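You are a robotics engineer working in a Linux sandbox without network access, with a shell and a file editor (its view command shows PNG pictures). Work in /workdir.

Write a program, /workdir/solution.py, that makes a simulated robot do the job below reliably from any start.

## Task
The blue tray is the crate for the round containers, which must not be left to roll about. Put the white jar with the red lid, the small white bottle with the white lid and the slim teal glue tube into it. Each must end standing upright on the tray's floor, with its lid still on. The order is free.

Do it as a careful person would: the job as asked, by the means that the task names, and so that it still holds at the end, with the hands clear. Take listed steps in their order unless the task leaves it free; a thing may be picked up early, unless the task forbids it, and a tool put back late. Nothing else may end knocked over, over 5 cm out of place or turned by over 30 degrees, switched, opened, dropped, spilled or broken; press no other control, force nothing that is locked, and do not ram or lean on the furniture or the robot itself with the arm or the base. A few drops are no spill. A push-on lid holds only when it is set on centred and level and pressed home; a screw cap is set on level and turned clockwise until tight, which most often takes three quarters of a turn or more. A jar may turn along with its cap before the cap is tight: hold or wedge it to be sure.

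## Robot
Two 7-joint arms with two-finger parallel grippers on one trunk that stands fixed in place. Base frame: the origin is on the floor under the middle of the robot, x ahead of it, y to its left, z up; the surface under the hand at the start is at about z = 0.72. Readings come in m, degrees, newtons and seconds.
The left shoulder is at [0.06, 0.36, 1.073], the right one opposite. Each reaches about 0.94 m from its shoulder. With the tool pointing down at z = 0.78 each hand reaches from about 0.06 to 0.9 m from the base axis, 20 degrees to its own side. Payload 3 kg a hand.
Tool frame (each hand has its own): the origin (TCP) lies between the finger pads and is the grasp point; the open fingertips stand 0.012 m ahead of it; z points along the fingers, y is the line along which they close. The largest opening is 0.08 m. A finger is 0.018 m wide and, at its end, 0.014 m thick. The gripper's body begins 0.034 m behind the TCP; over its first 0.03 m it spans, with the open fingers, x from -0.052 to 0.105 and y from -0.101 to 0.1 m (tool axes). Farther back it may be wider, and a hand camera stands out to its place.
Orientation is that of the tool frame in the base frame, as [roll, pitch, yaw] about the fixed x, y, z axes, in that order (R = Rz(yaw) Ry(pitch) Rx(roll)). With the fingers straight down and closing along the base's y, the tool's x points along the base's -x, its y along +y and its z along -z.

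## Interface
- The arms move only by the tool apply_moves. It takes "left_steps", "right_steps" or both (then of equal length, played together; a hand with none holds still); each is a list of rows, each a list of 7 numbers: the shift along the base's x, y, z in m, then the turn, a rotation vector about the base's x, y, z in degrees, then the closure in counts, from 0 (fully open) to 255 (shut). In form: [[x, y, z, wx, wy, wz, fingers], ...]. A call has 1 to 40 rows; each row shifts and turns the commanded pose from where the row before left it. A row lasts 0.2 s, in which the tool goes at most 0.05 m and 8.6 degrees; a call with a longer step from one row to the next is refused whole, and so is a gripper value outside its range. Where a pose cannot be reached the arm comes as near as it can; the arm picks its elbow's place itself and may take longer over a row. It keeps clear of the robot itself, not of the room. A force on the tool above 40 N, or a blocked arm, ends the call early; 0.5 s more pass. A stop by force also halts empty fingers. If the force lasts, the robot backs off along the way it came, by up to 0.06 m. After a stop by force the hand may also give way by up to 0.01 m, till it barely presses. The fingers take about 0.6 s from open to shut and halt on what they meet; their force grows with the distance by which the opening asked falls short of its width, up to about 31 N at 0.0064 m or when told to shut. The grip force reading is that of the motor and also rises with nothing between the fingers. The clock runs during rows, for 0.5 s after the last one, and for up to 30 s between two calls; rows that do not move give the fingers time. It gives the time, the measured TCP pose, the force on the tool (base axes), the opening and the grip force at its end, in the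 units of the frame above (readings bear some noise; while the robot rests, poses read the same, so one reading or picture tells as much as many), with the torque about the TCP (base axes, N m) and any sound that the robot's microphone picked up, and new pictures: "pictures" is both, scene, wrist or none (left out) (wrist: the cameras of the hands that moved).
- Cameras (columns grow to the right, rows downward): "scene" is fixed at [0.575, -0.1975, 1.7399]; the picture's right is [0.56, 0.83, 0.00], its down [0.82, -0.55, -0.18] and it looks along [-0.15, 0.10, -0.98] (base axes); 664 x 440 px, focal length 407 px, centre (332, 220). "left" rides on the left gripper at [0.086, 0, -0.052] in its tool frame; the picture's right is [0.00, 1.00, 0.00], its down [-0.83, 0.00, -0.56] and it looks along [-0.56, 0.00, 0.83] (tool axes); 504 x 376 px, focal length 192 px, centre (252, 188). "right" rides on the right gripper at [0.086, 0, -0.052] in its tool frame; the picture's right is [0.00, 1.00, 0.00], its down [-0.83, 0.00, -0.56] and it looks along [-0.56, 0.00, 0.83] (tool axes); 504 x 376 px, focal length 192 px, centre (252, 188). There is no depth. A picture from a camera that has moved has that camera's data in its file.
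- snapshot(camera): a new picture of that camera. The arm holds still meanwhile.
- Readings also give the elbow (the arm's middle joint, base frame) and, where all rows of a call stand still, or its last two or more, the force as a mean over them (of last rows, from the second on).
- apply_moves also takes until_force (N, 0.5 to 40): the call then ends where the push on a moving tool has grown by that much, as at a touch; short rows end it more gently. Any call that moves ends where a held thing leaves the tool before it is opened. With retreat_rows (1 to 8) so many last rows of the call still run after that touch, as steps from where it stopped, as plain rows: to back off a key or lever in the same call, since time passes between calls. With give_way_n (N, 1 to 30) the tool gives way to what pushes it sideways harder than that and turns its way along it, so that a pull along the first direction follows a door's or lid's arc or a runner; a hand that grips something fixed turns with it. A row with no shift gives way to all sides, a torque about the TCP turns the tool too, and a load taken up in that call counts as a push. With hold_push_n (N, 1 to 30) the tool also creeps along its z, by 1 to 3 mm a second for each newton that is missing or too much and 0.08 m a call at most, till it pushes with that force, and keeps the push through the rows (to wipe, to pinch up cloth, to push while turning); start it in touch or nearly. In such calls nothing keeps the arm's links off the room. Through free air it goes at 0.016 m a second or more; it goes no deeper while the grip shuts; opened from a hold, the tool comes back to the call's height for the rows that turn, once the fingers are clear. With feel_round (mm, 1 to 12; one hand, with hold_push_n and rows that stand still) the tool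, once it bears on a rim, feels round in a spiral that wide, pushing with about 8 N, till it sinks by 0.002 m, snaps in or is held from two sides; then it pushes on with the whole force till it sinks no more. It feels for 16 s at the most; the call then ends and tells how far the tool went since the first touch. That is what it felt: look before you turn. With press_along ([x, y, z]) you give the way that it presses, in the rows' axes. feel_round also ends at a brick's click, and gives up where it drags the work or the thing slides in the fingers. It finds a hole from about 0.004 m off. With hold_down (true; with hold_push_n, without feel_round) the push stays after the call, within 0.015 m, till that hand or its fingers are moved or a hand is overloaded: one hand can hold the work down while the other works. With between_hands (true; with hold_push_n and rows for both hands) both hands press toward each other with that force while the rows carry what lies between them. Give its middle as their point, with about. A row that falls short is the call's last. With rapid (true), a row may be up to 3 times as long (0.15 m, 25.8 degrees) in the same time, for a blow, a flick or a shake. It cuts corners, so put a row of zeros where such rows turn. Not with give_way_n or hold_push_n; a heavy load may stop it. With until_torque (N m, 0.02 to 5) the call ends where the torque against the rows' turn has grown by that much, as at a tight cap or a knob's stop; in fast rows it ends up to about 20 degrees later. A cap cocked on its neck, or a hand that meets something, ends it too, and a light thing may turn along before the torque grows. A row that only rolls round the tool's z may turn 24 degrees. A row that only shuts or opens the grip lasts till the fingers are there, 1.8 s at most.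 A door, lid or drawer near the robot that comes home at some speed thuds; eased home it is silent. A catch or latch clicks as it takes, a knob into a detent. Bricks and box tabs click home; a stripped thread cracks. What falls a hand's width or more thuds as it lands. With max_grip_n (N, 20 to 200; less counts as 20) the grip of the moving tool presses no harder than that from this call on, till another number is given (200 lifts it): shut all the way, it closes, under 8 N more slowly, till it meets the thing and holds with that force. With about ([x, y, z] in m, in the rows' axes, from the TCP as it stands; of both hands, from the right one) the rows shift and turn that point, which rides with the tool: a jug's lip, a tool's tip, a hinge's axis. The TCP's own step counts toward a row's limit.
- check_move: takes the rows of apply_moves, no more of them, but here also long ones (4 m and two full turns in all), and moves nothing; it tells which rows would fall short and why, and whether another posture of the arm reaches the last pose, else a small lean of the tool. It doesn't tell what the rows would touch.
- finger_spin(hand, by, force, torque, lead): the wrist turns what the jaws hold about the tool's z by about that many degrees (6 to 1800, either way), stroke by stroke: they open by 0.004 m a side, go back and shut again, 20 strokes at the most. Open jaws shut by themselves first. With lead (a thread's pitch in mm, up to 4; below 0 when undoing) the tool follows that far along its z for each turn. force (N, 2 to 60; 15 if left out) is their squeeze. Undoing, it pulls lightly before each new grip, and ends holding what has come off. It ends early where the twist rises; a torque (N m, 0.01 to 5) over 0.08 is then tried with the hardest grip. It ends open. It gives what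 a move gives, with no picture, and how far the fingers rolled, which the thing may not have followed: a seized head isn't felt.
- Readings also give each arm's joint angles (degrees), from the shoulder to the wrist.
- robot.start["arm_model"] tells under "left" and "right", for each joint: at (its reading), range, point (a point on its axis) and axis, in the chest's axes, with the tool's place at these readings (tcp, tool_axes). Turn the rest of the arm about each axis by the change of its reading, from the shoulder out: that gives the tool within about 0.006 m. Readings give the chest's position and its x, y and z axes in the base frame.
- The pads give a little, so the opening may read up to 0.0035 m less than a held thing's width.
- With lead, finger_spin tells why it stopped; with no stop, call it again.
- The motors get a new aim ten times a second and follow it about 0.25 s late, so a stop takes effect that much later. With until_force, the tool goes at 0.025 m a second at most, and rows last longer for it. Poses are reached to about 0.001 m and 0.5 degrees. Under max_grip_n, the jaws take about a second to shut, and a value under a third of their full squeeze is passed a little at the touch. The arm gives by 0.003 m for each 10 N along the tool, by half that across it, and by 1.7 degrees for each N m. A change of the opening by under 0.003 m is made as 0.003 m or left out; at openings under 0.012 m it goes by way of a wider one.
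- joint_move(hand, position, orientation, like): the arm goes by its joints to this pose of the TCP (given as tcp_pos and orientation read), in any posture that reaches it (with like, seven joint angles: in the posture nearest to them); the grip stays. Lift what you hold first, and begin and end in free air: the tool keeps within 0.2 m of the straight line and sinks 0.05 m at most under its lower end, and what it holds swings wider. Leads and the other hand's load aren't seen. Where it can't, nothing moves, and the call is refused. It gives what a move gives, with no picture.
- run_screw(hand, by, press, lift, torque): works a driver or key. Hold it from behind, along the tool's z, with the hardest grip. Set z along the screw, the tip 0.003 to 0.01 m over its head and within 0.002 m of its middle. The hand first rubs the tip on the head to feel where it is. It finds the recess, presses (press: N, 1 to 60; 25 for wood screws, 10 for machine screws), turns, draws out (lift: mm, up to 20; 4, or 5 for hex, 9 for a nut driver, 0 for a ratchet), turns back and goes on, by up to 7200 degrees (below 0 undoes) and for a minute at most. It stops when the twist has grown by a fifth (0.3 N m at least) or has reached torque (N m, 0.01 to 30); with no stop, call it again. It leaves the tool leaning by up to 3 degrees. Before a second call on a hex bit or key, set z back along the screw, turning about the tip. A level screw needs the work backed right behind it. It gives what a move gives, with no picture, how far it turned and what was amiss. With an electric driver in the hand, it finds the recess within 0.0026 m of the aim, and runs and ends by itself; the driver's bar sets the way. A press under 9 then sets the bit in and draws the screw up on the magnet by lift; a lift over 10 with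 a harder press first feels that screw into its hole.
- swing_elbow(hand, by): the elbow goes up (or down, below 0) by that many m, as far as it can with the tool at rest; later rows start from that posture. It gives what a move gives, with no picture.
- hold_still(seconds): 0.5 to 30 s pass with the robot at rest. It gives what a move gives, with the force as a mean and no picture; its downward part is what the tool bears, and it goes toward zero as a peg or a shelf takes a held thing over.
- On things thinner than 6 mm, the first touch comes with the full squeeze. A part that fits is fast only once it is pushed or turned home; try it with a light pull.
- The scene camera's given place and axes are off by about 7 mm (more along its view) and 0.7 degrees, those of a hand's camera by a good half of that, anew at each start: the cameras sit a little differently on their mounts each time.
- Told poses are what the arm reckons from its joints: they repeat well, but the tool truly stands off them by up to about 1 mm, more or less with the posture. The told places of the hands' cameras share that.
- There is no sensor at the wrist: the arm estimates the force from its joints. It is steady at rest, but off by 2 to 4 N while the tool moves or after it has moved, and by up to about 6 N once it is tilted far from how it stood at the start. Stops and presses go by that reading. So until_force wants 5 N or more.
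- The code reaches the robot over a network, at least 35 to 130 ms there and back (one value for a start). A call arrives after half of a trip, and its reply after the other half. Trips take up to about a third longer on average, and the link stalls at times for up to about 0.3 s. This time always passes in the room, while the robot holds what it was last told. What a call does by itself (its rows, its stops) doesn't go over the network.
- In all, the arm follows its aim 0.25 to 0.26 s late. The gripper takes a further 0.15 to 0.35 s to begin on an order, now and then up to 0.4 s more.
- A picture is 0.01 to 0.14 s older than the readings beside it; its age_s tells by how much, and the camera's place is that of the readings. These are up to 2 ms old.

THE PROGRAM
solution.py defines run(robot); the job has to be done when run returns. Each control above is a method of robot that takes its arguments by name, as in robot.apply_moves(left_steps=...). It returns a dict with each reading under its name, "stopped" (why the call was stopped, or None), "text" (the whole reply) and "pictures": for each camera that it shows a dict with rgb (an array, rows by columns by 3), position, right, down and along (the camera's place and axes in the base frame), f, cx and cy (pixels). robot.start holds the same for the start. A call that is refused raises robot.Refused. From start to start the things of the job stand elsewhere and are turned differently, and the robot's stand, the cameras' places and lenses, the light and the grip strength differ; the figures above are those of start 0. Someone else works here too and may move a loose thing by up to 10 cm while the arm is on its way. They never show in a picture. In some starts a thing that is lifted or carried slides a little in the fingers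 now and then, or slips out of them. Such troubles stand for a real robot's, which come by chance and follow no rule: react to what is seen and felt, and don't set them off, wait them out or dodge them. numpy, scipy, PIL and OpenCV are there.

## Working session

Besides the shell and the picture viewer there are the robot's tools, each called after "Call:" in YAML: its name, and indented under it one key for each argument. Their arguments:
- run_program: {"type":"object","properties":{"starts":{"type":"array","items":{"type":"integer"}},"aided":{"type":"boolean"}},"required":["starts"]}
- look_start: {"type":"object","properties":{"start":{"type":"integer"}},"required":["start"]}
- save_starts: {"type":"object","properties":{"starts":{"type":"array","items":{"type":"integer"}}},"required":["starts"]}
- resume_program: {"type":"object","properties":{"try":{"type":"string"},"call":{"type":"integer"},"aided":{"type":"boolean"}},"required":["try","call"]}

Start 0 reads:
time: 0.0
left_tcp_pos: [0.5838, 0.1015, 1.0432]
left_orientation: [-180.0, 0.0, 179.9]
left_contact_force: [0.0, 0.0, 0.0]
left_moment: [0.0, 0.0, 0.0]
left_finger_gap: 0.0802
left_grip_force: 0.0
left_joint angles: [20.7, 7.7, 5.8, 113.0, -0.9, 59.4, 26.8]
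left_elbow: [0.1731, 0.3079, 1.375]
right_tcp_pos: [0.4397, -0.2965, 1.0215]
right_orientation: [-180.0, 0.0, 179.9]
right_contact_force: [0.0, 0.0, 0.0]
right_moment: [0.0, 0.0, 0.0]
right_finger_gap: 0.0802
right_grip_force: 0.0
right_joint angles: [4.5, -25.1, 5.0, 152.1, 2.7, 53.0, 7.5]
right_elbow: [-0.0001, -0.3577, 1.3939]
chest position: [0.0, 0.0001, 1.073]
chest axes: [[1.0, -0.0002, 0.0], [0.0002, 1.0, 0.0], [0.0, 0.0, 1.0]]
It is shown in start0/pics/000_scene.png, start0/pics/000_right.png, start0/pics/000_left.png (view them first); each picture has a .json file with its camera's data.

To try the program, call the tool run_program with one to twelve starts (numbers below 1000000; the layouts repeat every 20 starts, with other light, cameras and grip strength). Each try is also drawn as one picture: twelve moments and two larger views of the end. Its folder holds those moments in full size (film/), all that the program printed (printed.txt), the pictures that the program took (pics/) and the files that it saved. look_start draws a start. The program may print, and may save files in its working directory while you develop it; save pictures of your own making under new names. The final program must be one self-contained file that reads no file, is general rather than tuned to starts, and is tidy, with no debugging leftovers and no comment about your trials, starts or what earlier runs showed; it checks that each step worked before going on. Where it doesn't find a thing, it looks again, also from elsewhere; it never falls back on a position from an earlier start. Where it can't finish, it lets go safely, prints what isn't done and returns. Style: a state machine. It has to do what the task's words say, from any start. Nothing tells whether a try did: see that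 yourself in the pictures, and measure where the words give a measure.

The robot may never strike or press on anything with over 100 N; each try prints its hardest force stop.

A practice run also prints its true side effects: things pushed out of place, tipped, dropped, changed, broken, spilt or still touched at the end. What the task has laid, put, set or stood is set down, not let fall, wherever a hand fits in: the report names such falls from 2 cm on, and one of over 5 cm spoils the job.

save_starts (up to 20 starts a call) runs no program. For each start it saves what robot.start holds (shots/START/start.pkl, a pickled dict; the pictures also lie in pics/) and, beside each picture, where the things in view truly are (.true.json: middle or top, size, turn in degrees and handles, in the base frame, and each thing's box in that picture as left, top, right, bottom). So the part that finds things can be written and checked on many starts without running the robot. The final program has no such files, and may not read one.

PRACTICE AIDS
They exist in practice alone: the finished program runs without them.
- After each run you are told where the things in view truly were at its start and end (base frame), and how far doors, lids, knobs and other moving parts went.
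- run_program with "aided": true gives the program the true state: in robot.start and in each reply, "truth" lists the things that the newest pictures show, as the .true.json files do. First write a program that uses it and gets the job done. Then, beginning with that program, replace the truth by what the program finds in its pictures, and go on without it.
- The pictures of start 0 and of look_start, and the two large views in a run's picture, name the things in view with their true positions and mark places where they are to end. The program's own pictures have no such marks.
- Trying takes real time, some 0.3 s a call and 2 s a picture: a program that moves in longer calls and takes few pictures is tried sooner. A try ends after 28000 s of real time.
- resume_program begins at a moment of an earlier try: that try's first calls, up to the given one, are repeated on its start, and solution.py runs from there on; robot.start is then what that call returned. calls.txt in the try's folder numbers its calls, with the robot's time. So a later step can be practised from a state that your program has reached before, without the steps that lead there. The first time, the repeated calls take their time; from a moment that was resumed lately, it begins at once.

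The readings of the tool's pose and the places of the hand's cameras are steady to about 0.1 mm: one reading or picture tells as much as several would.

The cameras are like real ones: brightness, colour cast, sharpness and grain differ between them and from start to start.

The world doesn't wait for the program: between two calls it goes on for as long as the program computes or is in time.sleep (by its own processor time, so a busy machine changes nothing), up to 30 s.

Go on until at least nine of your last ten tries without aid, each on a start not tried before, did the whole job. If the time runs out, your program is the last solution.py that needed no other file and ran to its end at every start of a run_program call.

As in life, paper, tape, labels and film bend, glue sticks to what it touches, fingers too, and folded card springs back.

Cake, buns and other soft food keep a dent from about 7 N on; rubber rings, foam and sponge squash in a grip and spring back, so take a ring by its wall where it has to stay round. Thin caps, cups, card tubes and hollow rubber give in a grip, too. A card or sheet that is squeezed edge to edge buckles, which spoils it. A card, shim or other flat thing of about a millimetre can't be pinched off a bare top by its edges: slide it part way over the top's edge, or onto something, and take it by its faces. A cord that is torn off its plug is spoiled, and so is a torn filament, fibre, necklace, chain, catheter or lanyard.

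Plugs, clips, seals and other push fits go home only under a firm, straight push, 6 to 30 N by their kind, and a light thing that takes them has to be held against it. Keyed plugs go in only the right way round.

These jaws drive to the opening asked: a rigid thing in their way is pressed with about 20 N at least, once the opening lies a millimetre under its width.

```bash
cd /workdir; ls -laR . | head -50; cat start0/pics/*.json; nproc; python3 -c "import cv2, scipy, numpy; print(cv2.__version__, scipy.__version__, numpy.__version__)"; pip list 2>/dev/null
```

```text
.:
total 16
drwxr-xr-x  4 agent agent 4096 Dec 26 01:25 .
drwxr-xr-x 22 root  root  4096 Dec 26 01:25 ..
drwxr-xr-x  2 agent agent 4096 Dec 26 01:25 pics
drwxr-xr-x  3 agent agent 4096 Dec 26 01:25 start0

./pics:
total 8
drwxr-xr-x 2 agent agent 4096 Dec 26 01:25 .
drwxr-xr-x 4 agent agent 4096 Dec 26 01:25 ..

./start0:
total 12
drwxr-xr-x 3 agent agent 4096 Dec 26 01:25 .
drwxr-xr-x 4 agent agent 4096 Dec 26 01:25 ..
drwxr-xr-x 2 agent agent 4096 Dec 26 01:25 pics

./start0/pics:
total 1020
drwxr-xr-x 2 agent agent   4096 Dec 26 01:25 .
drwxr-xr-x 3 agent agent   4096 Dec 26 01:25 ..
-rw-r--r-- 1 agent agent    195 Jan  1  1970 000_left.json
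-rw-r--r-- 1 agent agent 283059 Jan  1  1970 000_left.png
-rw-r--r-- 1 agent agent    195 Jan  1  1970 000_right.json
-rw-r--r-- 1 agent agent 286271 Jan  1  1970 000_right.png
-rw-r--r-- 1 agent agent    196 Jan  1  1970 000_scene.json
-rw-r--r-- 1 agent agent 450316 Jan  1  1970 000_scene.png
{"position": [0.4973, 0.1023, 1.0952], "right": [0.0006, 1.0, 0.0012], "down": [0.8273, -0.0011, 0.5618], "along": [0.5618, 0.0006, -0.8273], "f": 192.1, "cx": 252.0, "cy": 188.0, "age_s": 0.097}{"position": [0.3528, -0.297, 1.0742], "right": [0.0002, 1.0, 0.0009], "down": [0.8274, -0.0006, 0.5617], "along": [0.5617, 0.0006, -0.8274], "f": 192.1, "cx": 252.0, "cy": 188.0, "age_s": 0.096}{"position": [0.575, -0.1975, 1.7399], "right": [0.555, 0.8319, 0.0], "down": [0.8179, -0.5457, -0.1822], "along": [-0.1516, 0.1011, -0.9833], "f": 406.9, "cx": 332.0, "cy": 220.0, "age_s": 0.116}2
4.12.0 1.16.1 2.3.5
```

View /workdir/start0/pics/000_scene.png

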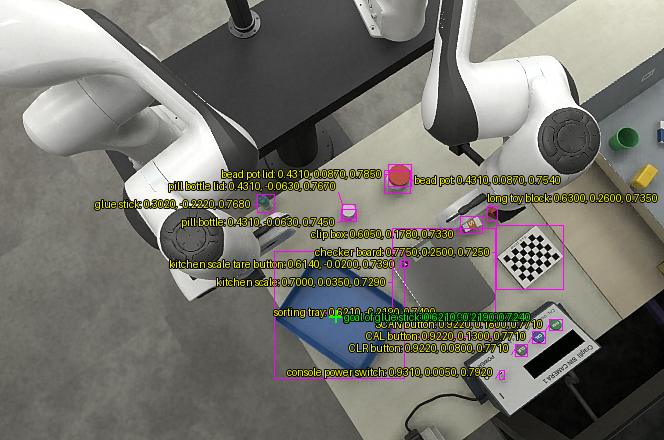

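View /workdir/start0/pics/000_right.png

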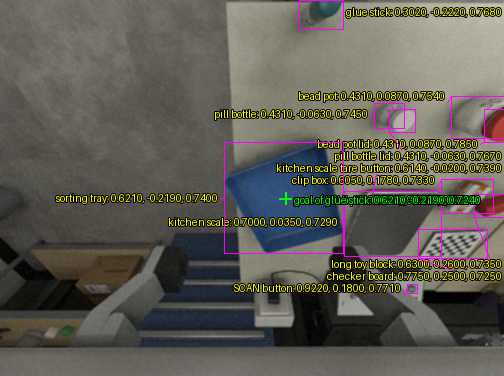

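View /workdir/start0/pics/000_left.png

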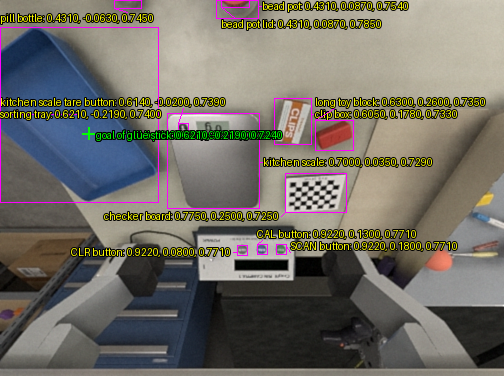

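Call:
save_starts:
  starts: [0,1,2,3,4,5,6,7,8,9,10,11,12,13,14,15,16,17,18,19]

```text
shots/0: start.pkl, pics/000_scene.true.json, pics/000_right.true.json, pics/000_left.true.json
shots/1: start.pkl, pics/000_scene.true.json, pics/000_right.true.json, pics/000_left.true.json
shots/2: start.pkl, pics/000_scene.true.json, pics/000_right.true.json, pics/000_left.true.json
shots/3: start.pkl, pics/000_scene.true.json, pics/000_right.true.json, pics/000_left.true.json
shots/4: start.pkl, pics/000_scene.true.json, pics/000_right.true.json, pics/000_left.true.json
shots/5: start.pkl, pics/000_scene.true.json, pics/000_right.true.json, pics/000_left.true.json
shots/6: start.pkl, pics/000_scene.true.json, pics/000_right.true.json, pics/000_left.true.json
shots/7: start.pkl, pics/000_scene.true.json, pics/000_right.true.json, pics/000_left.true.json
shots/8: start.pkl, pics/000_scene.true.json, pics/000_right.true.json, pics/000_left.true.json
shots/9: start.pkl, pics/000_scene.true.json, pics/000_right.true.json, pics/000_left.true.json
shots/10: start.pkl, pics/000_scene.true.json, pics/000_right.true.json, pics/000_left.true.json
shots/11: start.pkl, pics/000_scene.true.json, pics/000_right.true.json, pics/000_left.true.json
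shots/12: start.pkl, pics/000_scene.true.json, pics/000_right.true.json, pics/000_left.true.json
shots/13: start.pkl, pics/000_scene.true.json, pics/000_right.true.json, pics/000_left.true.json
shots/14: start.pkl, pics/000_scene.true.json, pics/000_right.true.json, pics/000_left.true.json
shots/15: start.pkl, pics/000_scene.true.json, pics/000_right.true.json, pics/000_left.true.json
shots/16: start.pkl, pics/000_scene.true.json, pics/000_right.true.json, pics/000_left.true.json
shots/17: start.pkl, pics/000_scene.true.json, pics/000_right.true.json, pics/000_left.true.json
shots/18: start.pkl, pics/000_scene.true.json, pics/000_right.true.json, pics/000_left.true.json
shots/19: start.pkl, pics/000_scene.true.json, pics/000_right.true.json, pics/000_left.true.json
```

```bash
cd /workdir; ls -R shots/0; cat shots/0/pics/000_scene.true.json; python3 -c "
import pickle
s=pickle.load(open('shots/0/start.pkl','rb'))
for k,v in s.items():
    if k=='pictures':
        for c,p in v.items(): print(c,{a:(b if a!='rgb' else b.shape) for a,b in p.items()})
    else: print(k,repr(v))
"
```

```text
shots/0:
pics
start.pkl

shots/0/pics:
000_left.json
000_left.png
000_left.true.json
000_right.json
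000_right.png
000_right.true.json
000_scene.json
000_scene.png
000_scene.true.json
{"time_s": 0.0, "things": [{"name": "bead pot", "centre": [0.431, 0.087, 0.754], "size": [0.06, 0.06, 0.068], "yaw": -90.0, "tilt": 0, "foot_top_z": [0.72, 0.788], "box": [384, 170, 410, 193]}, {"name": "sorting tray", "top": [0.621, -0.219, 0.724], "size": [0.178, 0.228], "yaw": -68.0}, {"name": "pill bottle", "centre": [0.431, -0.063, 0.745], "size": [0.037, 0.037, 0.05], "yaw": -90.0, "tilt": 0, "foot_top_z": [0.72, 0.77], "box": [341, 209, 356, 221]}, {"name": "glue stick", "centre": [0.302, -0.222, 0.768], "size": [0.025, 0.024, 0.097], "yaw": 74.0, "tilt": 0, "foot_top_z": [0.72, 0.817], "box": [257, 194, 274, 212]}, {"name": "bead pot lid", "centre": [0.431, 0.087, 0.785], "size": [0.053, 0.052, 0.012], "yaw": -90.0, "tilt": 0, "foot_top_z": [0.779, 0.791], "box": [388, 164, 411, 186]}, {"name": "clip box", "centre": [0.605, 0.178, 0.733], "size": [0.07, 0.045, 0.026], "yaw": -10.0, "tilt": 0, "foot_top_z": [0.72, 0.746], "box": [460, 216, 482, 233]}, {"name": "kitchen scale tare button", "centre": [0.614, -0.02, 0.739], "handles": [[0.614, -0.02, 0.741]], "moves": "slides", "axis": [0.0, 0.0, -1.0], "now": -0.0, "shut_open": [0.0, 0.002], "box": [401, 260, 408, 267]}, {"name": "kitchen scale", "centre": [0.7, 0.035, 0.729], "size": [0.17, 0.22, 0.018], "yaw": -90.0, "tilt": 0, "foot_top_z": [0.72, 0.738], "box": [392, 228, 495, 336]}, {"name": "pill bottle lid", "centre": [0.431, -0.063, 0.767], "size": [0.032, 0.032, 0.012], "yaw": -90.0, "tilt": 0, "foot_top_z": [0.761, 0.773], "box": [342, 204, 355, 218]}, {"name": "long toy block", "centre": [0.63, 0.26, 0.735], "size": [0.06, 0.03, 0.03], "yaw": -65.0, "tilt": 0, "foot_top_z": [0.72, 0.75], "box": [487, 206, 497, 220]}, {"name":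 "sorting tray", "centre": [0.621, -0.219, 0.74], "size": [0.2, 0.25, 0.04], "yaw": -68.0, "tilt": 0, "foot_top_z": [0.72, 0.76], "box": [274, 251, 404, 378]}, {"name": "checker board", "centre": [0.775, 0.25, 0.725], "size": [0.13, 0.1, 0.01], "yaw": -86.0, "tilt": 0, "foot_top_z": [0.72, 0.73], "box": [496, 225, 563, 289]}, {"name": "CLR button", "centre": [0.922, 0.08, 0.771], "handles": [[0.92, 0.08, 0.773]], "moves": "slides", "axis": [0.45, 0.0, -0.89], "now": -0.0, "shut_open": [0.0, 0.002], "box": [515, 344, 527, 356]}, {"name": "CAL button", "centre": [0.922, 0.13, 0.771], "handles": [[0.92, 0.13, 0.773]], "moves": "slides", "axis": [0.45, 0.0, -0.89], "now": -0.0, "shut_open": [0.0, 0.002], "box": [532, 331, 545, 343]}, {"name": "console power switch", "centre": [0.931, 0.005, 0.792], "handles": [[0.926, 0.005, 0.797]], "moves": "turns", "axis": [0.0, 1.0, 0.0], "pivot": [0.945, 0.005, 0.78], "now": -22.0, "shut_open": [-22.0, 22.0], "box": [499, 370, 504, 379]}, {"name": "SCAN button", "centre": [0.922, 0.18, 0.771], "handles": [[0.92, 0.18, 0.773]], "moves": "slides", "axis": [0.45, 0.0, -0.89], "now": -0.0, "shut_open": [0.0, 0.002], "box": [549, 319, 562, 330]}]}stopped None
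text 'time: 0.0\nleft_tcp_pos: [0.5838, 0.1015, 1.0432]\nleft_orientation: [-180.0, 0.0, 179.9]\nleft_contact_force: [0.0, 0.0, 0.0]\nleft_moment: [0.0, 0.0, 0.0]\nleft_finger_gap: 0.0802\nleft_grip_force: 0.0\nleft_joint angles: [20.7, 7.7, 5.8, 113.0, -0.9, 59.4, 26.8]\nleft_elbow: [0.1731, 0.3079, 1.375]\nright_tcp_pos: [0.4397, -0.2965, 1.0215]\nright_orientation: [-180.0, 0.0, 179.9]\nright_contact_force: [0.0, 0.0, 0.0]\nright_moment: [0.0, 0.0, 0.0]\nright_finger_gap: 0.0802\nright_grip_force: 0.0\nright_joint angles: [4.5, -25.1, 5.0, 152.1, 2.7, 53.0, 7.5]\nright_elbow: [-0.0001, -0.3577, 1.3939]\nchest position: [0.0, 0.0001, 1.073]\nchest axes: [[1.0, -0.0002, 0.0], [0.0002, 1.0, 0.0], [0.0, 0.0, 1.0]]'
time 0.0
left_tcp_pos [0.5838, 0.1015, 1.0432]
left_orientation [-180.0, 0.0, 179.9]
left_contact_force [0.0, 0.0, 0.0]
left_moment [0.0, 0.0, 0.0]
left_finger_gap 0.0802
left_grip_force 0.0
left_joint angles [20.7, 7.7, 5.8, 113.0, -0.9, 59.4, 26.8]
left_elbow [0.1731, 0.3079, 1.375]
right_tcp_pos [0.4397, -0.2965, 1.0215]
right_orientation [-180.0, 0.0, 179.9]
right_contact_force [0.0, 0.0, 0.0]
right_moment [0.0, 0.0, 0.0]
right_finger_gap 0.0802
right_grip_force 0.0
right_joint angles [4.5, -25.1, 5.0, 152.1, 2.7, 53.0, 7.5]
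right_elbow [-0.0001, -0.3577, 1.3939]
chest position [0.0, 0.0001, 1.073]
chest axes [[1.0, -0.0002, 0.0], [0.0002, 1.0, 0.0], [0.0, 0.0, 1.0]]
scene {'position': array([ 0.575 , -0.1975,  1.7399]), 'right': array([0.555 , 0.8319, 0.    ]), 'down': array([ 0.8179, -0.5457, -0.1822]), 'along': array([-0.1516,  0.1011, -0.9833]), 'f': 406.9, 'cx': 332.0, 'cy': 220.0, 'age_s': 0.116, 'rgb': (440, 664, 3)}
right {'position': array([ 0.3528, -0.297 ,  1.0742]), 'right': array([2.e-04, 1.e+00, 9.e-04]), 'down': array([ 8.274e-01, -6.000e-04,  5.617e-01]), 'along': array([ 5.617e-01,  6.000e-04, -8.274e-01]), 'f': 192.1, 'cx': 252.0, 'cy': 188.0, 'age_s': 0.096, 'rgb': (376, 504, 3)}
left {'position': array([0.4973, 0.1023, 1.0952]), 'right': array([6.0e-04, 1.0e+00, 1.2e-03]), 'down': array([ 0.8273, -0.0011,  0.5618]), 'along': array([ 5.618e-01,  6.000e-04, -8.273e-01]), 'f': 192.1, 'cx': 252.0, 'cy': 188.0, 'age_s': 0.097, 'rgb': (376, 504, 3)}
arm_model {'left': {'at': [20.68, 7.71, 5.8, 112.99, -0.93, 59.38, 26.82], 'range': [[-164.0, 164.0], [-99.0, 99.0], [-164.0, 164.0], [6.0, 174.0], [-164.0, 164.0], [-33.0, 179.0], [-209.0, 119.0]], 'point': [[0.06, 0.36, 0.0], [0.06, 0.36, 0.0], [0.0996, 0.345, 0.3131], [0.1728, 0.3085, 0.3021], [0.5055, 0.1413, 0.1773], [0.5055, 0.1413, 0.1773], [0.584, 0.1015, 0.0703]], 'axis': [[0.0, 0.0, -1.0], [0.3531, 0.9356, 0.0], [-0.1255, 0.0474, -0.991], [0.4449, 0.8955, -0.0135], [-0.7673, 0.389, 0.5098], [0.4524, 0.8918, 0.0004], [0.0004, -0.0006, 1.0]], 'slides': [False, False, False, False, False, False, False], 'tcp': [0.584, 0.1016, -0.0297], 'tool_axes': [[-1.0, 0.0014, 0.0004], [0.0014, 1.0, 0.0006], [-0.0004, 0.0006, -1.0]]}, 'right': {'at': [4.5, -25.13, 4.97, 152.08, 2.65, 53.03, 7.46], 'range': [[-164.0, 164.0], [-99.0, 99.0],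 [-164.0, 164.0], [6.0, 174.0], [-164.0, 164.0], [-33.0, 179.0], [-209.0, 119.0]], 'point': [[0.06, -0.36, 0.0], [0.06, -0.36, 0.0], [-0.0738, -0.3705, 0.2861], [-0.0002, -0.3576, 0.321], [0.3526, -0.3078, 0.1557], [0.3526, -0.3078, 0.1557], [0.4398, -0.2965, 0.0486]], 'axis': [[0.0, 0.0, 1.0], [-0.0785, 0.9969, 0.0], [-0.4233, -0.0333, 0.9054], [-0.1564, 0.987, -0.0368], [0.7919, 0.1031, -0.6019], [-0.1289, 0.9917, 0.0002], [-0.0006, 0.0001, -1.0]], 'slides': [False, False, False, False, False, False, False], 'tcp': [0.4398, -0.2965, -0.0514], 'tool_axes': [[-1.0, 0.001, 0.0007], [0.001, 1.0, 0.0001], [-0.0006, 0.0001, -1.0]]}}
```

```bash
cd /workdir; mkdir -p dev; cat > dev/summ.py <<'E'
import pickle, json, sys, numpy as np
from PIL import Image, ImageDraw
for i in range(20):
    s=pickle.load(open(f'shots/{i}/start.pkl','rb'))
    T={}
    for c in ('scene','left','right'):
        for t in json.load(open(f'shots/{i}/pics/000_{c}.true.json'))['things']:
            if 'centre' in t: T.setdefault(t['name'],(t,[]))[1].append(c[0])
    print('==',i,s['left_tcp_pos'],s['left_orientation'],s['right_tcp_pos'],s['right_orientation'],s['pictures']['scene']['position'],s['pictures']['scene']['f'],s['pictures']['left']['f'],s['chest position'])
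    for n,(t,c) in sorted(T.items()):
        if 'button' in n or 'switch' in n: continue
        print('   ',n,t['centre'],t.get('size'),t.get('yaw'),t.get('tilt'),t.get('foot_top_z'),''.join(c))
for k in range(5):
    W=Image.new('RGB',(664*2,440*2))
    for j in range(4):
        i=k*4+j
        s=pickle.load(open(f'shots/{i}/start.pkl','rb'))
        im=Image.fromarray(s['pictures']['scene']['rgb']); ImageDraw.Draw(im).text((5,5),str(i),fill=(255,255,0))
        W.paste(im,(664*(j%2),440*(j//2)))
    W.save(f'dev/sc{k}.png')
E
python3 dev/summ.py
```

```text
== 0 [0.5838, 0.1015, 1.0432] [-180.0, 0.0, 179.9] [0.4397, -0.2965, 1.0215] [-180.0, 0.0, 179.9] [ 0.575  -0.1975  1.7399] 406.9 192.1 [0.0, 0.0001, 1.073]
    bead pot [0.431, 0.087, 0.754] [0.06, 0.06, 0.068] -90.0 0 [0.72, 0.788] slr
    bead pot lid [0.431, 0.087, 0.785] [0.053, 0.052, 0.012] -90.0 0 [0.779, 0.791] slr
    checker board [0.775, 0.25, 0.725] [0.13, 0.1, 0.01] -86.0 0 [0.72, 0.73] slr
    clip box [0.605, 0.178, 0.733] [0.07, 0.045, 0.026] -10.0 0 [0.72, 0.746] slr
    glue stick [0.302, -0.222, 0.768] [0.025, 0.024, 0.097] 74.0 0 [0.72, 0.817] slr
    kitchen scale [0.7, 0.035, 0.729] [0.17, 0.22, 0.018] -90.0 0 [0.72, 0.738] slr
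    long toy block [0.63, 0.26, 0.735] [0.06, 0.03, 0.03] -65.0 0 [0.72, 0.75] slr
    pill bottle [0.431, -0.063, 0.745] [0.037, 0.037, 0.05] -90.0 0 [0.72, 0.77] slr
    pill bottle lid [0.431, -0.063, 0.767] [0.032, 0.032, 0.012] -90.0 0 [0.761, 0.773] slr
    sorting tray [0.621, -0.219, 0.74] [0.2, 0.25, 0.04] -68.0 0 [0.72, 0.76] slr
== 1 [0.6282, 0.1292, 1.0433] [-180.0, 0.0, 180.0] [0.4296, -0.2998, 0.9833] [-180.0, 0.1, 179.9] [ 0.1321 -0.1652  1.6902] 547.6 192.1 [-0.0001, -0.0001, 1.0731]
    bead pot [0.381, 0.087, 0.754] [0.06, 0.06, 0.068] -90.0 0 [0.72, 0.788] slr
    bead pot lid [0.381, 0.087, 0.785] [0.053, 0.052, 0.012] -90.0 0 [0.779, 0.791] slr
    checker board [0.725, 0.25, 0.725] [0.13, 0.1, 0.01] -86.0 0 [0.72, 0.73] slr
    clip box [0.555, 0.178, 0.733] [0.07, 0.045, 0.026] -10.0 0 [0.72, 0.746] slr
    glue stick [0.447, -0.004, 0.768] [0.025, 0.024, 0.097] -18.0 0 [0.72, 0.817] slr
    kitchen scale [0.65, 0.035, 0.729] [0.17, 0.22, 0.018] -90.0 0 [0.72, 0.738] slr
    long toy block [0.58, 0.26, 0.735] [0.06, 0.03, 0.03] -65.0 0 [0.72, 0.75] slr
    pill bottle [0.381, -0.063, 0.745] [0.037, 0.037, 0.05] -90.0 0 [0.72, 0.77] slr
    pill bottle lid [0.381, -0.063, 0.767] [0.032, 0.032, 0.012] -90.0 0 [0.761, 0.773] slr
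    sorting tray [0.625, -0.203, 0.74] [0.2, 0.25, 0.04] -99.0 0 [0.72, 0.76] slr
== 2 [0.5825, 0.3008, 1.038] [-180.0, 0.0, 180.0] [0.5882, -0.259, 1.0253] [180.0, 0.0, -180.0] [ 0.2325 -0.1185  1.7093] 604.4 192.1 [0.0001, 0.0001, 1.073]
    bead pot [0.481, 0.187, 0.754] [0.06, 0.06, 0.068] -90.0 0 [0.72, 0.788] slr
    bead pot lid [0.481, 0.187, 0.785] [0.053, 0.052, 0.012] -90.0 0 [0.779, 0.791] slr
    checker board [0.825, 0.35, 0.725] [0.13, 0.1, 0.01] -86.0 0 [0.72, 0.73] slr
    clip box [0.655, 0.278, 0.733] [0.07, 0.045, 0.026] -10.0 0 [0.72, 0.746] slr
    glue stick [0.538, 0.068, 0.768] [0.025, 0.024, 0.097] -43.0 0 [0.72, 0.817] slr
    kitchen scale [0.75, 0.135, 0.729] [0.17, 0.22, 0.018] -90.0 0 [0.72, 0.738] slr
    long toy block [0.68, 0.36, 0.735] [0.06, 0.03, 0.03] -65.0 0 [0.72, 0.75] slr
    pill bottle [0.481, 0.037, 0.745] [0.037, 0.037, 0.05] -90.0 0 [0.72, 0.77] slr
    pill bottle lid [0.481, 0.037, 0.767] [0.032, 0.032, 0.012] -90.0 0 [0.761, 0.773] slr
    sorting tray [0.67, -0.123, 0.74] [0.2, 0.25, 0.04] -164.0 0 [0.72, 0.76] slr
== 3 [0.5849, 0.116, 0.9948] [-180.0, 0.1, 180.0] [0.5392, -0.3783, 1.018] [-180.0, 0.0, 180.0] [ 0.1034 -0.1037  2.0306] 604.4 192.1 [0.0002, -0.0001, 1.0731]
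    bead pot [0.481, 0.087, 0.754] [0.06, 0.06, 0.068] -90.0 0 [0.72, 0.788] slr
    bead pot lid [0.481, 0.087, 0.785] [0.053, 0.052, 0.012] -90.0 0 [0.779, 0.791] slr
    checker board [0.825, 0.25, 0.725] [0.13, 0.1, 0.01] -86.0 0 [0.72, 0.73] slr
    clip box [0.655, 0.178, 0.733] [0.07, 0.045, 0.026] -10.0 0 [0.72, 0.746] slr
    glue stick [0.577, -0.118, 0.768] [0.025, 0.024, 0.097] -13.0 0 [0.72, 0.817] slr
    kitchen scale [0.75, 0.035, 0.729] [0.17, 0.22, 0.018] -90.0 0 [0.72, 0.738] slr
    long toy block [0.68, 0.26, 0.735] [0.06, 0.03, 0.03] -65.0 0 [0.72, 0.75] slr
    pill bottle [0.481, -0.063, 0.745] [0.037, 0.037, 0.05] -90.0 0 [0.72, 0.77] slr
    pill bottle lid [0.481, -0.063, 0.767] [0.032, 0.032, 0.012] -90.0 0 [0.761, 0.773] slr
    sorting tray [0.805, -0.244, 0.74] [0.2, 0.25, 0.04] -88.0 0 [0.72, 0.76] slr
== 4 [0.6068, 0.1358, 1.0057] [180.0, -0.1, 180.0] [0.5159, -0.3041, 1.0078] [-180.0, 0.1, 179.9] [ 0.344  -0.1108  1.7186] 604.4 192.1 [0.0001, 0.0001, 1.0731]
    bead pot [0.431, 0.137, 0.754] [0.06, 0.06, 0.068] -90.0 0 [0.72, 0.788] slr
    bead pot lid [0.431, 0.137, 0.785] [0.053, 0.052, 0.012] -90.0 0 [0.779, 0.791] slr
    checker board [0.775, 0.3, 0.725] [0.13, 0.1, 0.01] -86.0 0 [0.72, 0.73] slr
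    clip box [0.605, 0.228, 0.733] [0.07, 0.045, 0.026] -10.0 0 [0.72, 0.746] slr
    glue stick [0.405, 0.033, 0.768] [0.025, 0.024, 0.097] -85.0 0 [0.72, 0.817] slr
    kitchen scale [0.7, 0.085, 0.729] [0.17, 0.22, 0.018] -90.0 0 [0.72, 0.738] slr
    long toy block [0.63, 0.31, 0.735] [0.06, 0.03, 0.03] -65.0 0 [0.72, 0.75] slr
    pill bottle [0.431, -0.013, 0.745] [0.037, 0.037, 0.05] -90.0 0 [0.72, 0.77] slr
    pill bottle lid [0.431, -0.013, 0.767] [0.032, 0.032, 0.012] -90.0 0 [0.761, 0.773] slr
    sorting tray [0.591, -0.176, 0.74] [0.2, 0.25, 0.04] 171.0 0 [0.72, 0.76] slr
== 5 [0.5371, 0.1675, 1.0519] [180.0, 0.0, 179.8] [0.5413, -0.3152, 0.949] [-180.0, 0.0, -180.0] [ 0.4167 -0.1766  1.7619] 588.6 192.1 [0.0, 0.0, 1.0731]
    bead pot [0.431, 0.137, 0.754] [0.06, 0.06, 0.068] -90.0 0 [0.72, 0.788] slr
    bead pot lid [0.431, 0.137, 0.785] [0.053, 0.052, 0.012] -90.0 0 [0.779, 0.791] slr
    camera console plug [0.943, -0.185, 0.786] [0.036, 0.04, 0.043] -90.0 90 [0.766, 0.806] slr
    checker board [0.775, 0.3, 0.725] [0.13, 0.1, 0.01] -86.0 0 [0.72, 0.73] slr
    clip box [0.605, 0.228, 0.733] [0.07, 0.045, 0.026] -10.0 0 [0.72, 0.746] slr
    glue stick [0.348, -0.135, 0.768] [0.025, 0.024, 0.097] 120.0 0 [0.72, 0.817] slr
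    kitchen scale [0.7, 0.085, 0.729] [0.17, 0.22, 0.018] -90.0 0 [0.72, 0.738] slr
    long toy block [0.63, 0.31, 0.735] [0.06, 0.03, 0.03] -65.0 0 [0.72, 0.75] slr
    pill bottle [0.431, -0.013, 0.745] [0.037, 0.037, 0.05] -90.0 0 [0.72, 0.77] slr
    pill bottle lid [0.431, -0.013, 0.767] [0.032, 0.032, 0.012] -90.0 0 [0.761, 0.773] slr
    sorting tray [0.786, -0.153, 0.74] [0.2, 0.25, 0.04] 175.0 0 [0.72, 0.76] slr
== 6 [0.5487, 0.1395, 0.9569] [180.0, 0.0, -180.0] [0.5569, -0.328, 0.9744] [-180.0, 0.0, 180.0] [ 0.4187 -0.123   1.7567] 604.0 192.1 [0.0001, 0.0, 1.0728]
    bead pot [0.481, 0.137, 0.754] [0.06, 0.06, 0.068] -90.0 0 [0.72, 0.788] slr
    bead pot lid [0.481, 0.137, 0.785] [0.053, 0.052, 0.012] -90.0 0 [0.779, 0.791] slr
    checker board [0.825, 0.3, 0.725] [0.13, 0.1, 0.01] -86.0 0 [0.72, 0.73] slr
    clip box [0.655, 0.228, 0.733] [0.07, 0.045, 0.026] -10.0 0 [0.72, 0.746] slr
    glue stick [0.448, -0.248, 0.768] [0.025, 0.024, 0.097] 67.0 0 [0.72, 0.817] slr
    kitchen scale [0.75, 0.085, 0.729] [0.17, 0.22, 0.018] -90.0 0 [0.72, 0.738] slr
    long toy block [0.68, 0.31, 0.735] [0.06, 0.03, 0.03] -65.0 0 [0.72, 0.75] slr
    pill bottle [0.481, -0.013, 0.745] [0.037, 0.037, 0.05] -90.0 0 [0.72, 0.77] slr
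    pill bottle lid [0.481, -0.013, 0.767] [0.032, 0.032, 0.012] -90.0 0 [0.761, 0.773] slr
    sorting tray [0.769, -0.175, 0.74] [0.2, 0.25, 0.04] -73.0 0 [0.72, 0.76] slr
== 7 [0.5103, 0.1656, 1.0307] [-180.0, 0.0, 179.9] [0.5236, -0.2586, 0.9637] [-180.0, 0.0, 180.0] [ 0.494  -0.0077  1.7719] 455.8 192.1 [0.0, 0.0, 1.0731]
    bead pot [0.481, 0.187, 0.754] [0.06, 0.06, 0.068] -90.0 0 [0.72, 0.788] slr
    bead pot lid [0.481, 0.187, 0.785] [0.053, 0.052, 0.012] -90.0 0 [0.779, 0.791] slr
    clip box [0.655, 0.278, 0.733] [0.07, 0.045, 0.026] -10.0 0 [0.72, 0.746] slr
    glue stick [0.386, -0.167, 0.768] [0.025, 0.024, 0.097] -124.0 0 [0.72, 0.817] slr
    kitchen scale [0.75, 0.135, 0.729] [0.17, 0.22, 0.018] -90.0 0 [0.72, 0.738] slr
    long toy block [0.68, 0.36, 0.735] [0.06, 0.03, 0.03] -65.0 0 [0.72, 0.75] slr
    pill bottle [0.481, 0.037, 0.745] [0.037, 0.037, 0.05] -90.0 0 [0.72, 0.77] slr
    pill bottle lid [0.481, 0.037, 0.767] [0.032, 0.032, 0.012] -90.0 0 [0.761, 0.773] slr
    sorting tray [0.805, -0.129, 0.74] [0.2, 0.25, 0.04] -95.0 0 [0.72, 0.76] slr
== 8 [0.5242, 0.1065, 1.0461] [180.0, 0.0, 179.9] [0.5675, -0.3606, 0.989] [-180.0, -0.1, 180.0] [ 0.5047 -0.0352  1.7329] 604.4 192.1 [-0.0001, -0.0001, 1.0731]
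    bead pot [0.431, 0.087, 0.754] [0.06, 0.06, 0.068] -90.0 0 [0.72, 0.788] slr
    bead pot lid [0.431, 0.087, 0.785] [0.053, 0.052, 0.012] -90.0 0 [0.779, 0.791] slr
    camera console plug [0.943, -0.235, 0.786] [0.036, 0.04, 0.043] -90.0 90 [0.766, 0.806] slr
    checker board [0.775, 0.25, 0.725] [0.13, 0.1, 0.01] -86.0 0 [0.72, 0.73] slr
    clip box [0.605, 0.178, 0.733] [0.07, 0.045, 0.026] -10.0 0 [0.72, 0.746] slr
    glue stick [0.384, -0.045, 0.768] [0.025, 0.024, 0.097] 158.0 0 [0.72, 0.817] slr
    kitchen scale [0.7, 0.035, 0.729] [0.17, 0.22, 0.018] -90.0 0 [0.72, 0.738] slr
    long toy block [0.63, 0.26, 0.735] [0.06, 0.03, 0.03] -65.0 0 [0.72, 0.75] slr
    pill bottle [0.431, -0.063, 0.745] [0.037, 0.037, 0.05] -90.0 0 [0.72, 0.77] slr
    pill bottle lid [0.431, -0.063, 0.767] [0.032, 0.032, 0.012] -90.0 0 [0.761, 0.773] slr
    sorting tray [0.685, -0.205, 0.74] [0.2, 0.25, 0.04] -89.0 0 [0.72, 0.76] slr
== 9 [0.6039, 0.2024, 0.9671] [180.0, 0.0, -180.0] [0.4635, -0.2477, 0.9612] [180.0, 0.0, -180.0] [0.1499 0.1205 1.6599] 486.0 192.1 [0.0001, -0.0001, 1.073]
    bead pot [0.431, 0.137, 0.754] [0.06, 0.06, 0.068] -90.0 0 [0.72, 0.788] slr
    bead pot lid [0.431, 0.137, 0.785] [0.053, 0.052, 0.012] -90.0 0 [0.779, 0.791] slr
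    checker board [0.775, 0.3, 0.725] [0.13, 0.1, 0.01] -86.0 0 [0.72, 0.73] slr
    clip box [0.605, 0.228, 0.733] [0.07, 0.045, 0.026] -10.0 0 [0.72, 0.746] slr
    glue stick [0.417, -0.066, 0.768] [0.025, 0.024, 0.097] 66.0 0 [0.72, 0.817] slr
    kitchen scale [0.7, 0.085, 0.729] [0.17, 0.22, 0.018] -90.0 0 [0.72, 0.738] slr
    long toy block [0.63, 0.31, 0.735] [0.06, 0.03, 0.03] -65.0 0 [0.72, 0.75] slr
    pill bottle [0.431, -0.013, 0.745] [0.037, 0.037, 0.05] -90.0 0 [0.72, 0.77] slr
    pill bottle lid [0.431, -0.013, 0.767] [0.032, 0.032, 0.012] -90.0 0 [0.761, 0.773] slr
    sorting tray [0.592, -0.169, 0.74] [0.2, 0.25, 0.04] 95.0 0 [0.72, 0.76] slr
== 10 [0.6, 0.2079, 0.9974] [-180.0, 0.0, 180.0] [0.5282, -0.3781, 1.0199] [180.0, 0.0, 179.9] [ 0.4498 -0.3199  1.6732] 535.4 192.1 [0.0, 0.0001, 1.073]
    bead pot [0.431, 0.137, 0.754] [0.06, 0.06, 0.068] -90.0 0 [0.72, 0.788] slr
    bead pot lid [0.431, 0.137, 0.785] [0.053, 0.052, 0.012] -90.0 0 [0.779, 0.791] slr
    checker board [0.775, 0.3, 0.725] [0.13, 0.1, 0.01] -86.0 0 [0.72, 0.73] slr
    clip box [0.605, 0.228, 0.733] [0.07, 0.045, 0.026] -10.0 0 [0.72, 0.746] slr
    glue stick [0.39, -0.148, 0.768] [0.025, 0.024, 0.097] -37.0 0 [0.72, 0.817] slr
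    kitchen scale [0.7, 0.085, 0.729] [0.17, 0.22, 0.018] -90.0 0 [0.72, 0.738] slr
    long toy block [0.63, 0.31, 0.735] [0.06, 0.03, 0.03] -65.0 0 [0.72, 0.75] slr
    pill bottle [0.431, -0.013, 0.745] [0.037, 0.037, 0.05] -90.0 0 [0.72, 0.77] slr
    pill bottle lid [0.431, -0.013, 0.767] [0.032, 0.032, 0.012] -90.0 0 [0.761, 0.773] slr
    sorting tray [0.596, -0.153, 0.74] [0.2, 0.25, 0.04] -172.0 0 [0.72, 0.76] slr
== 11 [0.5711, 0.1491, 0.9574] [-180.0, 0.0, 180.0] [0.4824, -0.3054, 0.9807] [-180.0, 0.0, -180.0] [ 0.6426 -0.3539  1.7189] 402.9 192.1 [0.0001, -0.0001, 1.073]
    bead pot [0.381, 0.137, 0.754] [0.06, 0.06, 0.068] -90.0 0 [0.72, 0.788] slr
    bead pot lid [0.381, 0.137, 0.785] [0.053, 0.052, 0.012] -90.0 0 [0.779, 0.791] slr
    checker board [0.725, 0.3, 0.725] [0.13, 0.1, 0.01] -86.0 0 [0.72, 0.73] slr
    clip box [0.555, 0.228, 0.733] [0.07, 0.045, 0.026] -10.0 0 [0.72, 0.746] slr
    glue stick [0.377, -0.069, 0.768] [0.025, 0.024, 0.097] -168.0 0 [0.72, 0.817] slr
    kitchen scale [0.65, 0.085, 0.729] [0.17, 0.22, 0.018] -90.0 0 [0.72, 0.738] slr
    long toy block [0.58, 0.31, 0.735] [0.06, 0.03, 0.03] -65.0 0 [0.72, 0.75] slr
    pill bottle [0.381, -0.013, 0.745] [0.037, 0.037, 0.05] -90.0 0 [0.72, 0.77] slr
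    pill bottle lid [0.381, -0.013, 0.767] [0.032, 0.032, 0.012] -90.0 0 [0.761, 0.773] slr
    sorting tray [0.704, -0.193, 0.74] [0.2, 0.25, 0.04] 4.0 0 [0.72, 0.76] slr
== 12 [0.5144, 0.1598, 0.9587] [-180.0, 0.0, 180.0] [0.4734, -0.3335, 1.0423] [180.0, 0.0, 180.0] [ 0.4909 -0.1366  1.7681] 562.2 192.1 [-0.0, -0.0002, 1.073]
    bead pot [0.431, 0.137, 0.754] [0.06, 0.06, 0.068] -90.0 0 [0.72, 0.788] slr
    bead pot lid [0.431, 0.137, 0.785] [0.053, 0.052, 0.012] -90.0 0 [0.779, 0.791] slr
    checker board [0.775, 0.3, 0.725] [0.13, 0.1, 0.01] -86.0 0 [0.72, 0.73] slr
    clip box [0.605, 0.228, 0.733] [0.07, 0.045, 0.026] -10.0 0 [0.72, 0.746] slr
    glue stick [0.39, -0.217, 0.768] [0.025, 0.024, 0.097] -85.0 0 [0.72, 0.817] slr
    kitchen scale [0.7, 0.085, 0.729] [0.17, 0.22, 0.018] -90.0 0 [0.72, 0.738] slr
    long toy block [0.63, 0.31, 0.735] [0.06, 0.03, 0.03] -65.0 0 [0.72, 0.75] slr
    pill bottle [0.431, -0.013, 0.745] [0.037, 0.037, 0.05] -90.0 0 [0.72, 0.77] slr
    pill bottle lid [0.431, -0.013, 0.767] [0.032, 0.032, 0.012] -90.0 0 [0.761, 0.773] slr
    sorting tray [0.735, -0.187, 0.74] [0.2, 0.25, 0.04] -175.0 0 [0.72, 0.76] slr
== 13 [0.4773, 0.2121, 1.0345] [-179.9, 0.0, 179.9] [0.4602, -0.2301, 1.0257] [180.0, 0.0, -179.9] [ 0.3583 -0.0991  1.7155] 604.4 192.1 [-0.0, -0.0002, 1.073]
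    bead pot [0.431, 0.187, 0.754] [0.06, 0.06, 0.068] -90.0 0 [0.72, 0.788] slr
    bead pot lid [0.431, 0.187, 0.785] [0.053, 0.052, 0.012] -90.0 0 [0.779, 0.791] slr
    clip box [0.605, 0.278, 0.733] [0.07, 0.045, 0.026] -10.0 0 [0.72, 0.746] slr
    glue stick [0.321, 0.039, 0.768] [0.025, 0.024, 0.097] 62.0 0 [0.72, 0.817] slr
    kitchen scale [0.7, 0.135, 0.729] [0.17, 0.22, 0.018] -90.0 0 [0.72, 0.738] slr
    long toy block [0.63, 0.36, 0.735] [0.06, 0.03, 0.03] -65.0 0 [0.72, 0.75] slr
    pill bottle [0.431, 0.037, 0.745] [0.037, 0.037, 0.05] -90.0 0 [0.72, 0.77] slr
    pill bottle lid [0.431, 0.037, 0.767] [0.032, 0.032, 0.012] -90.0 0 [0.761, 0.773] slr
    sorting tray [0.616, -0.116, 0.74] [0.2, 0.25, 0.04] -177.0 0 [0.72, 0.76] slr
== 14 [0.5911, 0.099, 1.0534] [180.0, 0.0, 180.0] [0.5124, -0.3165, 0.9728] [-180.0, 0.0, -180.0] [0.377  0.042  1.7509] 523.5 192.1 [0.0, 0.0001, 1.0731]
    bead pot [0.381, 0.137, 0.754] [0.06, 0.06, 0.068] -90.0 0 [0.72, 0.788] slr
    bead pot lid [0.381, 0.137, 0.785] [0.053, 0.052, 0.012] -90.0 0 [0.779, 0.791] slr
    checker board [0.725, 0.3, 0.725] [0.13, 0.1, 0.01] -86.0 0 [0.72, 0.73] slr
    clip box [0.555, 0.228, 0.733] [0.07, 0.045, 0.026] -10.0 0 [0.72, 0.746] slr
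    glue stick [0.317, -0.218, 0.768] [0.025, 0.024, 0.097] -15.0 0 [0.72, 0.817] slr
    kitchen scale [0.65, 0.085, 0.729] [0.17, 0.22, 0.018] -90.0 0 [0.72, 0.738] slr
    long toy block [0.58, 0.31, 0.735] [0.06, 0.03, 0.03] -65.0 0 [0.72, 0.75] slr
    pill bottle [0.381, -0.013, 0.745] [0.037, 0.037, 0.05] -90.0 0 [0.72, 0.77] slr
    pill bottle lid [0.381, -0.013, 0.767] [0.032, 0.032, 0.012] -90.0 0 [0.761, 0.773] slr
    sorting tray [0.722, -0.147, 0.74] [0.2, 0.25, 0.04] 2.0 0 [0.72, 0.76] slr
== 15 [0.5436, 0.2416, 1.0159] [-180.0, 0.0, 180.0] [0.5879, -0.2763, 0.9852] [180.0, 0.1, -179.9] [ 0.4765 -0.088   1.7594] 393.1 192.1 [0.0001, 0.0001, 1.073]
    bead pot [0.381, 0.187, 0.754] [0.06, 0.06, 0.068] -90.0 0 [0.72, 0.788] slr
    bead pot lid [0.381, 0.187, 0.785] [0.053, 0.052, 0.012] -90.0 0 [0.779, 0.791] slr
    camera console plug [0.893, -0.135, 0.786] [0.036, 0.04, 0.043] -90.0 90 [0.766, 0.806] slr
    checker board [0.725, 0.35, 0.725] [0.13, 0.1, 0.01] -86.0 0 [0.72, 0.73] slr
    clip box [0.555, 0.278, 0.733] [0.07, 0.045, 0.026] -10.0 0 [0.72, 0.746] slr
    glue stick [0.324, 0.019, 0.768] [0.025, 0.024, 0.097] 25.0 0 [0.72, 0.817] slr
    kitchen scale [0.65, 0.135, 0.729] [0.17, 0.22, 0.018] -90.0 0 [0.72, 0.738] slr
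    long toy block [0.58, 0.36, 0.735] [0.06, 0.03, 0.03] -65.0 0 [0.72, 0.75] slr
    pill bottle [0.381, 0.037, 0.745] [0.037, 0.037, 0.05] -90.0 0 [0.72, 0.77] slr
    pill bottle lid [0.381, 0.037, 0.767] [0.032, 0.032, 0.012] -90.0 0 [0.761, 0.773] slr
    sorting tray [0.658, -0.134, 0.74] [0.2, 0.25, 0.04] 177.0 0 [0.72, 0.76] slr
== 16 [0.541, 0.2105, 1.0329] [-180.0, -0.1, -179.9] [0.4955, -0.2856, 1.0025] [179.9, 0.1, 180.0] [ 0.5826 -0.2914  1.7502] 604.4 192.1 [0.0001, -0.0001, 1.073]
    bead pot [0.481, 0.187, 0.754] [0.06, 0.06, 0.068] -90.0 0 [0.72, 0.788] slr
    bead pot lid [0.481, 0.187, 0.785] [0.053, 0.052, 0.012] -90.0 0 [0.779, 0.791] slr
    checker board [0.825, 0.35, 0.725] [0.13, 0.1, 0.01] -86.0 0 [0.72, 0.73] slr
    clip box [0.655, 0.278, 0.733] [0.07, 0.045, 0.026] -10.0 0 [0.72, 0.746] slr
    glue stick [0.425, -0.11, 0.768] [0.025, 0.024, 0.097] -133.0 0 [0.72, 0.817] slr
    kitchen scale [0.75, 0.135, 0.729] [0.17, 0.22, 0.018] -90.0 0 [0.72, 0.738] slr
    long toy block [0.68, 0.36, 0.735] [0.06, 0.03, 0.03] -65.0 0 [0.72, 0.75] slr
    pill bottle [0.481, 0.037, 0.745] [0.037, 0.037, 0.05] -90.0 0 [0.72, 0.77] slr
    pill bottle lid [0.481, 0.037, 0.767] [0.032, 0.032, 0.012] -90.0 0 [0.761, 0.773] slr
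== 17 [0.5955, 0.1766, 0.9708] [-180.0, 0.0, 180.0] [0.5611, -0.3309, 0.9503] [-179.9, 0.0, 180.0] [0.4273 0.0143 1.738 ] 604.4 192.1 [0.0002, -0.0001, 1.0732]
    bead pot [0.381, 0.137, 0.754] [0.06, 0.06, 0.068] -90.0 0 [0.72, 0.788] slr
    bead pot lid [0.381, 0.137, 0.785] [0.053, 0.052, 0.012] -90.0 0 [0.779, 0.791] slr
    checker board [0.725, 0.3, 0.725] [0.13, 0.1, 0.01] -86.0 0 [0.72, 0.73] slr
    clip box [0.555, 0.228, 0.733] [0.07, 0.045, 0.026] -10.0 0 [0.72, 0.746] slr
    glue stick [0.451, -0.183, 0.768] [0.025, 0.024, 0.097] 25.0 0 [0.72, 0.817] slr
    kitchen scale [0.65, 0.085, 0.729] [0.17, 0.22, 0.018] -90.0 0 [0.72, 0.738] slr
    long toy block [0.58, 0.31, 0.735] [0.06, 0.03, 0.03] -65.0 0 [0.72, 0.75] slr
    pill bottle [0.381, -0.013, 0.745] [0.037, 0.037, 0.05] -90.0 0 [0.72, 0.77] slr
    pill bottle lid [0.381, -0.013, 0.767] [0.032, 0.032, 0.012] -90.0 0 [0.761, 0.773] slr
    sorting tray [0.605, -0.189, 0.74] [0.2, 0.25, 0.04] 176.0 0 [0.72, 0.76] slr
== 18 [0.4817, 0.0578, 1.0249] [180.0, 0.0, -180.0] [0.4389, -0.3585, 0.9644] [180.0, 0.1, 180.0] [ 0.2901 -0.288   1.7199] 604.4 192.1 [0.0001, 0.0, 1.073]
    bead pot [0.381, 0.137, 0.754] [0.06, 0.06, 0.068] -90.0 0 [0.72, 0.788] slr
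    bead pot lid [0.381, 0.137, 0.785] [0.053, 0.052, 0.012] -90.0 0 [0.779, 0.791] slr
    clip box [0.555, 0.228, 0.733] [0.07, 0.045, 0.026] -10.0 0 [0.72, 0.746] slr
    glue stick [0.411, -0.145, 0.768] [0.025, 0.024, 0.097] -177.0 0 [0.72, 0.817] slr
    kitchen scale [0.65, 0.085, 0.729] [0.17, 0.22, 0.018] -90.0 0 [0.72, 0.738] slr
    long toy block [0.58, 0.31, 0.735] [0.06, 0.03, 0.03] -65.0 0 [0.72, 0.75] slr
    pill bottle [0.381, -0.013, 0.745] [0.037, 0.037, 0.05] -90.0 0 [0.72, 0.77] slr
    pill bottle lid [0.381, -0.013, 0.767] [0.032, 0.032, 0.012] -90.0 0 [0.761, 0.773] slr
    sorting tray [0.647, -0.192, 0.74] [0.2, 0.25, 0.04] -86.0 0 [0.72, 0.76] slr
== 19 [0.5761, 0.211, 0.9495] [180.0, -0.1, 179.9] [0.4915, -0.2538, 0.9749] [-180.0, 0.0, -180.0] [0.2833 0.066  1.7125] 462.6 192.1 [-0.0, -0.0001, 1.073]
    bead pot [0.481, 0.187, 0.754] [0.06, 0.06, 0.068] -90.0 0 [0.72, 0.788] slr
    bead pot lid [0.481, 0.187, 0.785] [0.053, 0.052, 0.012] -90.0 0 [0.779, 0.791] slr
    checker board [0.825, 0.35, 0.725] [0.13, 0.1, 0.01] -86.0 0 [0.72, 0.73] slr
    clip box [0.655, 0.278, 0.733] [0.07, 0.045, 0.026] -10.0 0 [0.72, 0.746] slr
    glue stick [0.511, -0.151, 0.768] [0.025, 0.024, 0.097] -102.0 0 [0.72, 0.817] slr
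    kitchen scale [0.75, 0.135, 0.729] [0.17, 0.22, 0.018] -90.0 0 [0.72, 0.738] slr
    long toy block [0.68, 0.36, 0.735] [0.06, 0.03, 0.03] -65.0 0 [0.72, 0.75] slr
    pill bottle [0.481, 0.037, 0.745] [0.037, 0.037, 0.05] -90.0 0 [0.72, 0.77] slr
    pill bottle lid [0.481, 0.037, 0.767] [0.032, 0.032, 0.012] -90.0 0 [0.761, 0.773] slr
    sorting tray [0.723, -0.145, 0.74] [0.2, 0.25, 0.04] 2.0 0 [0.72, 0.76] slr
```

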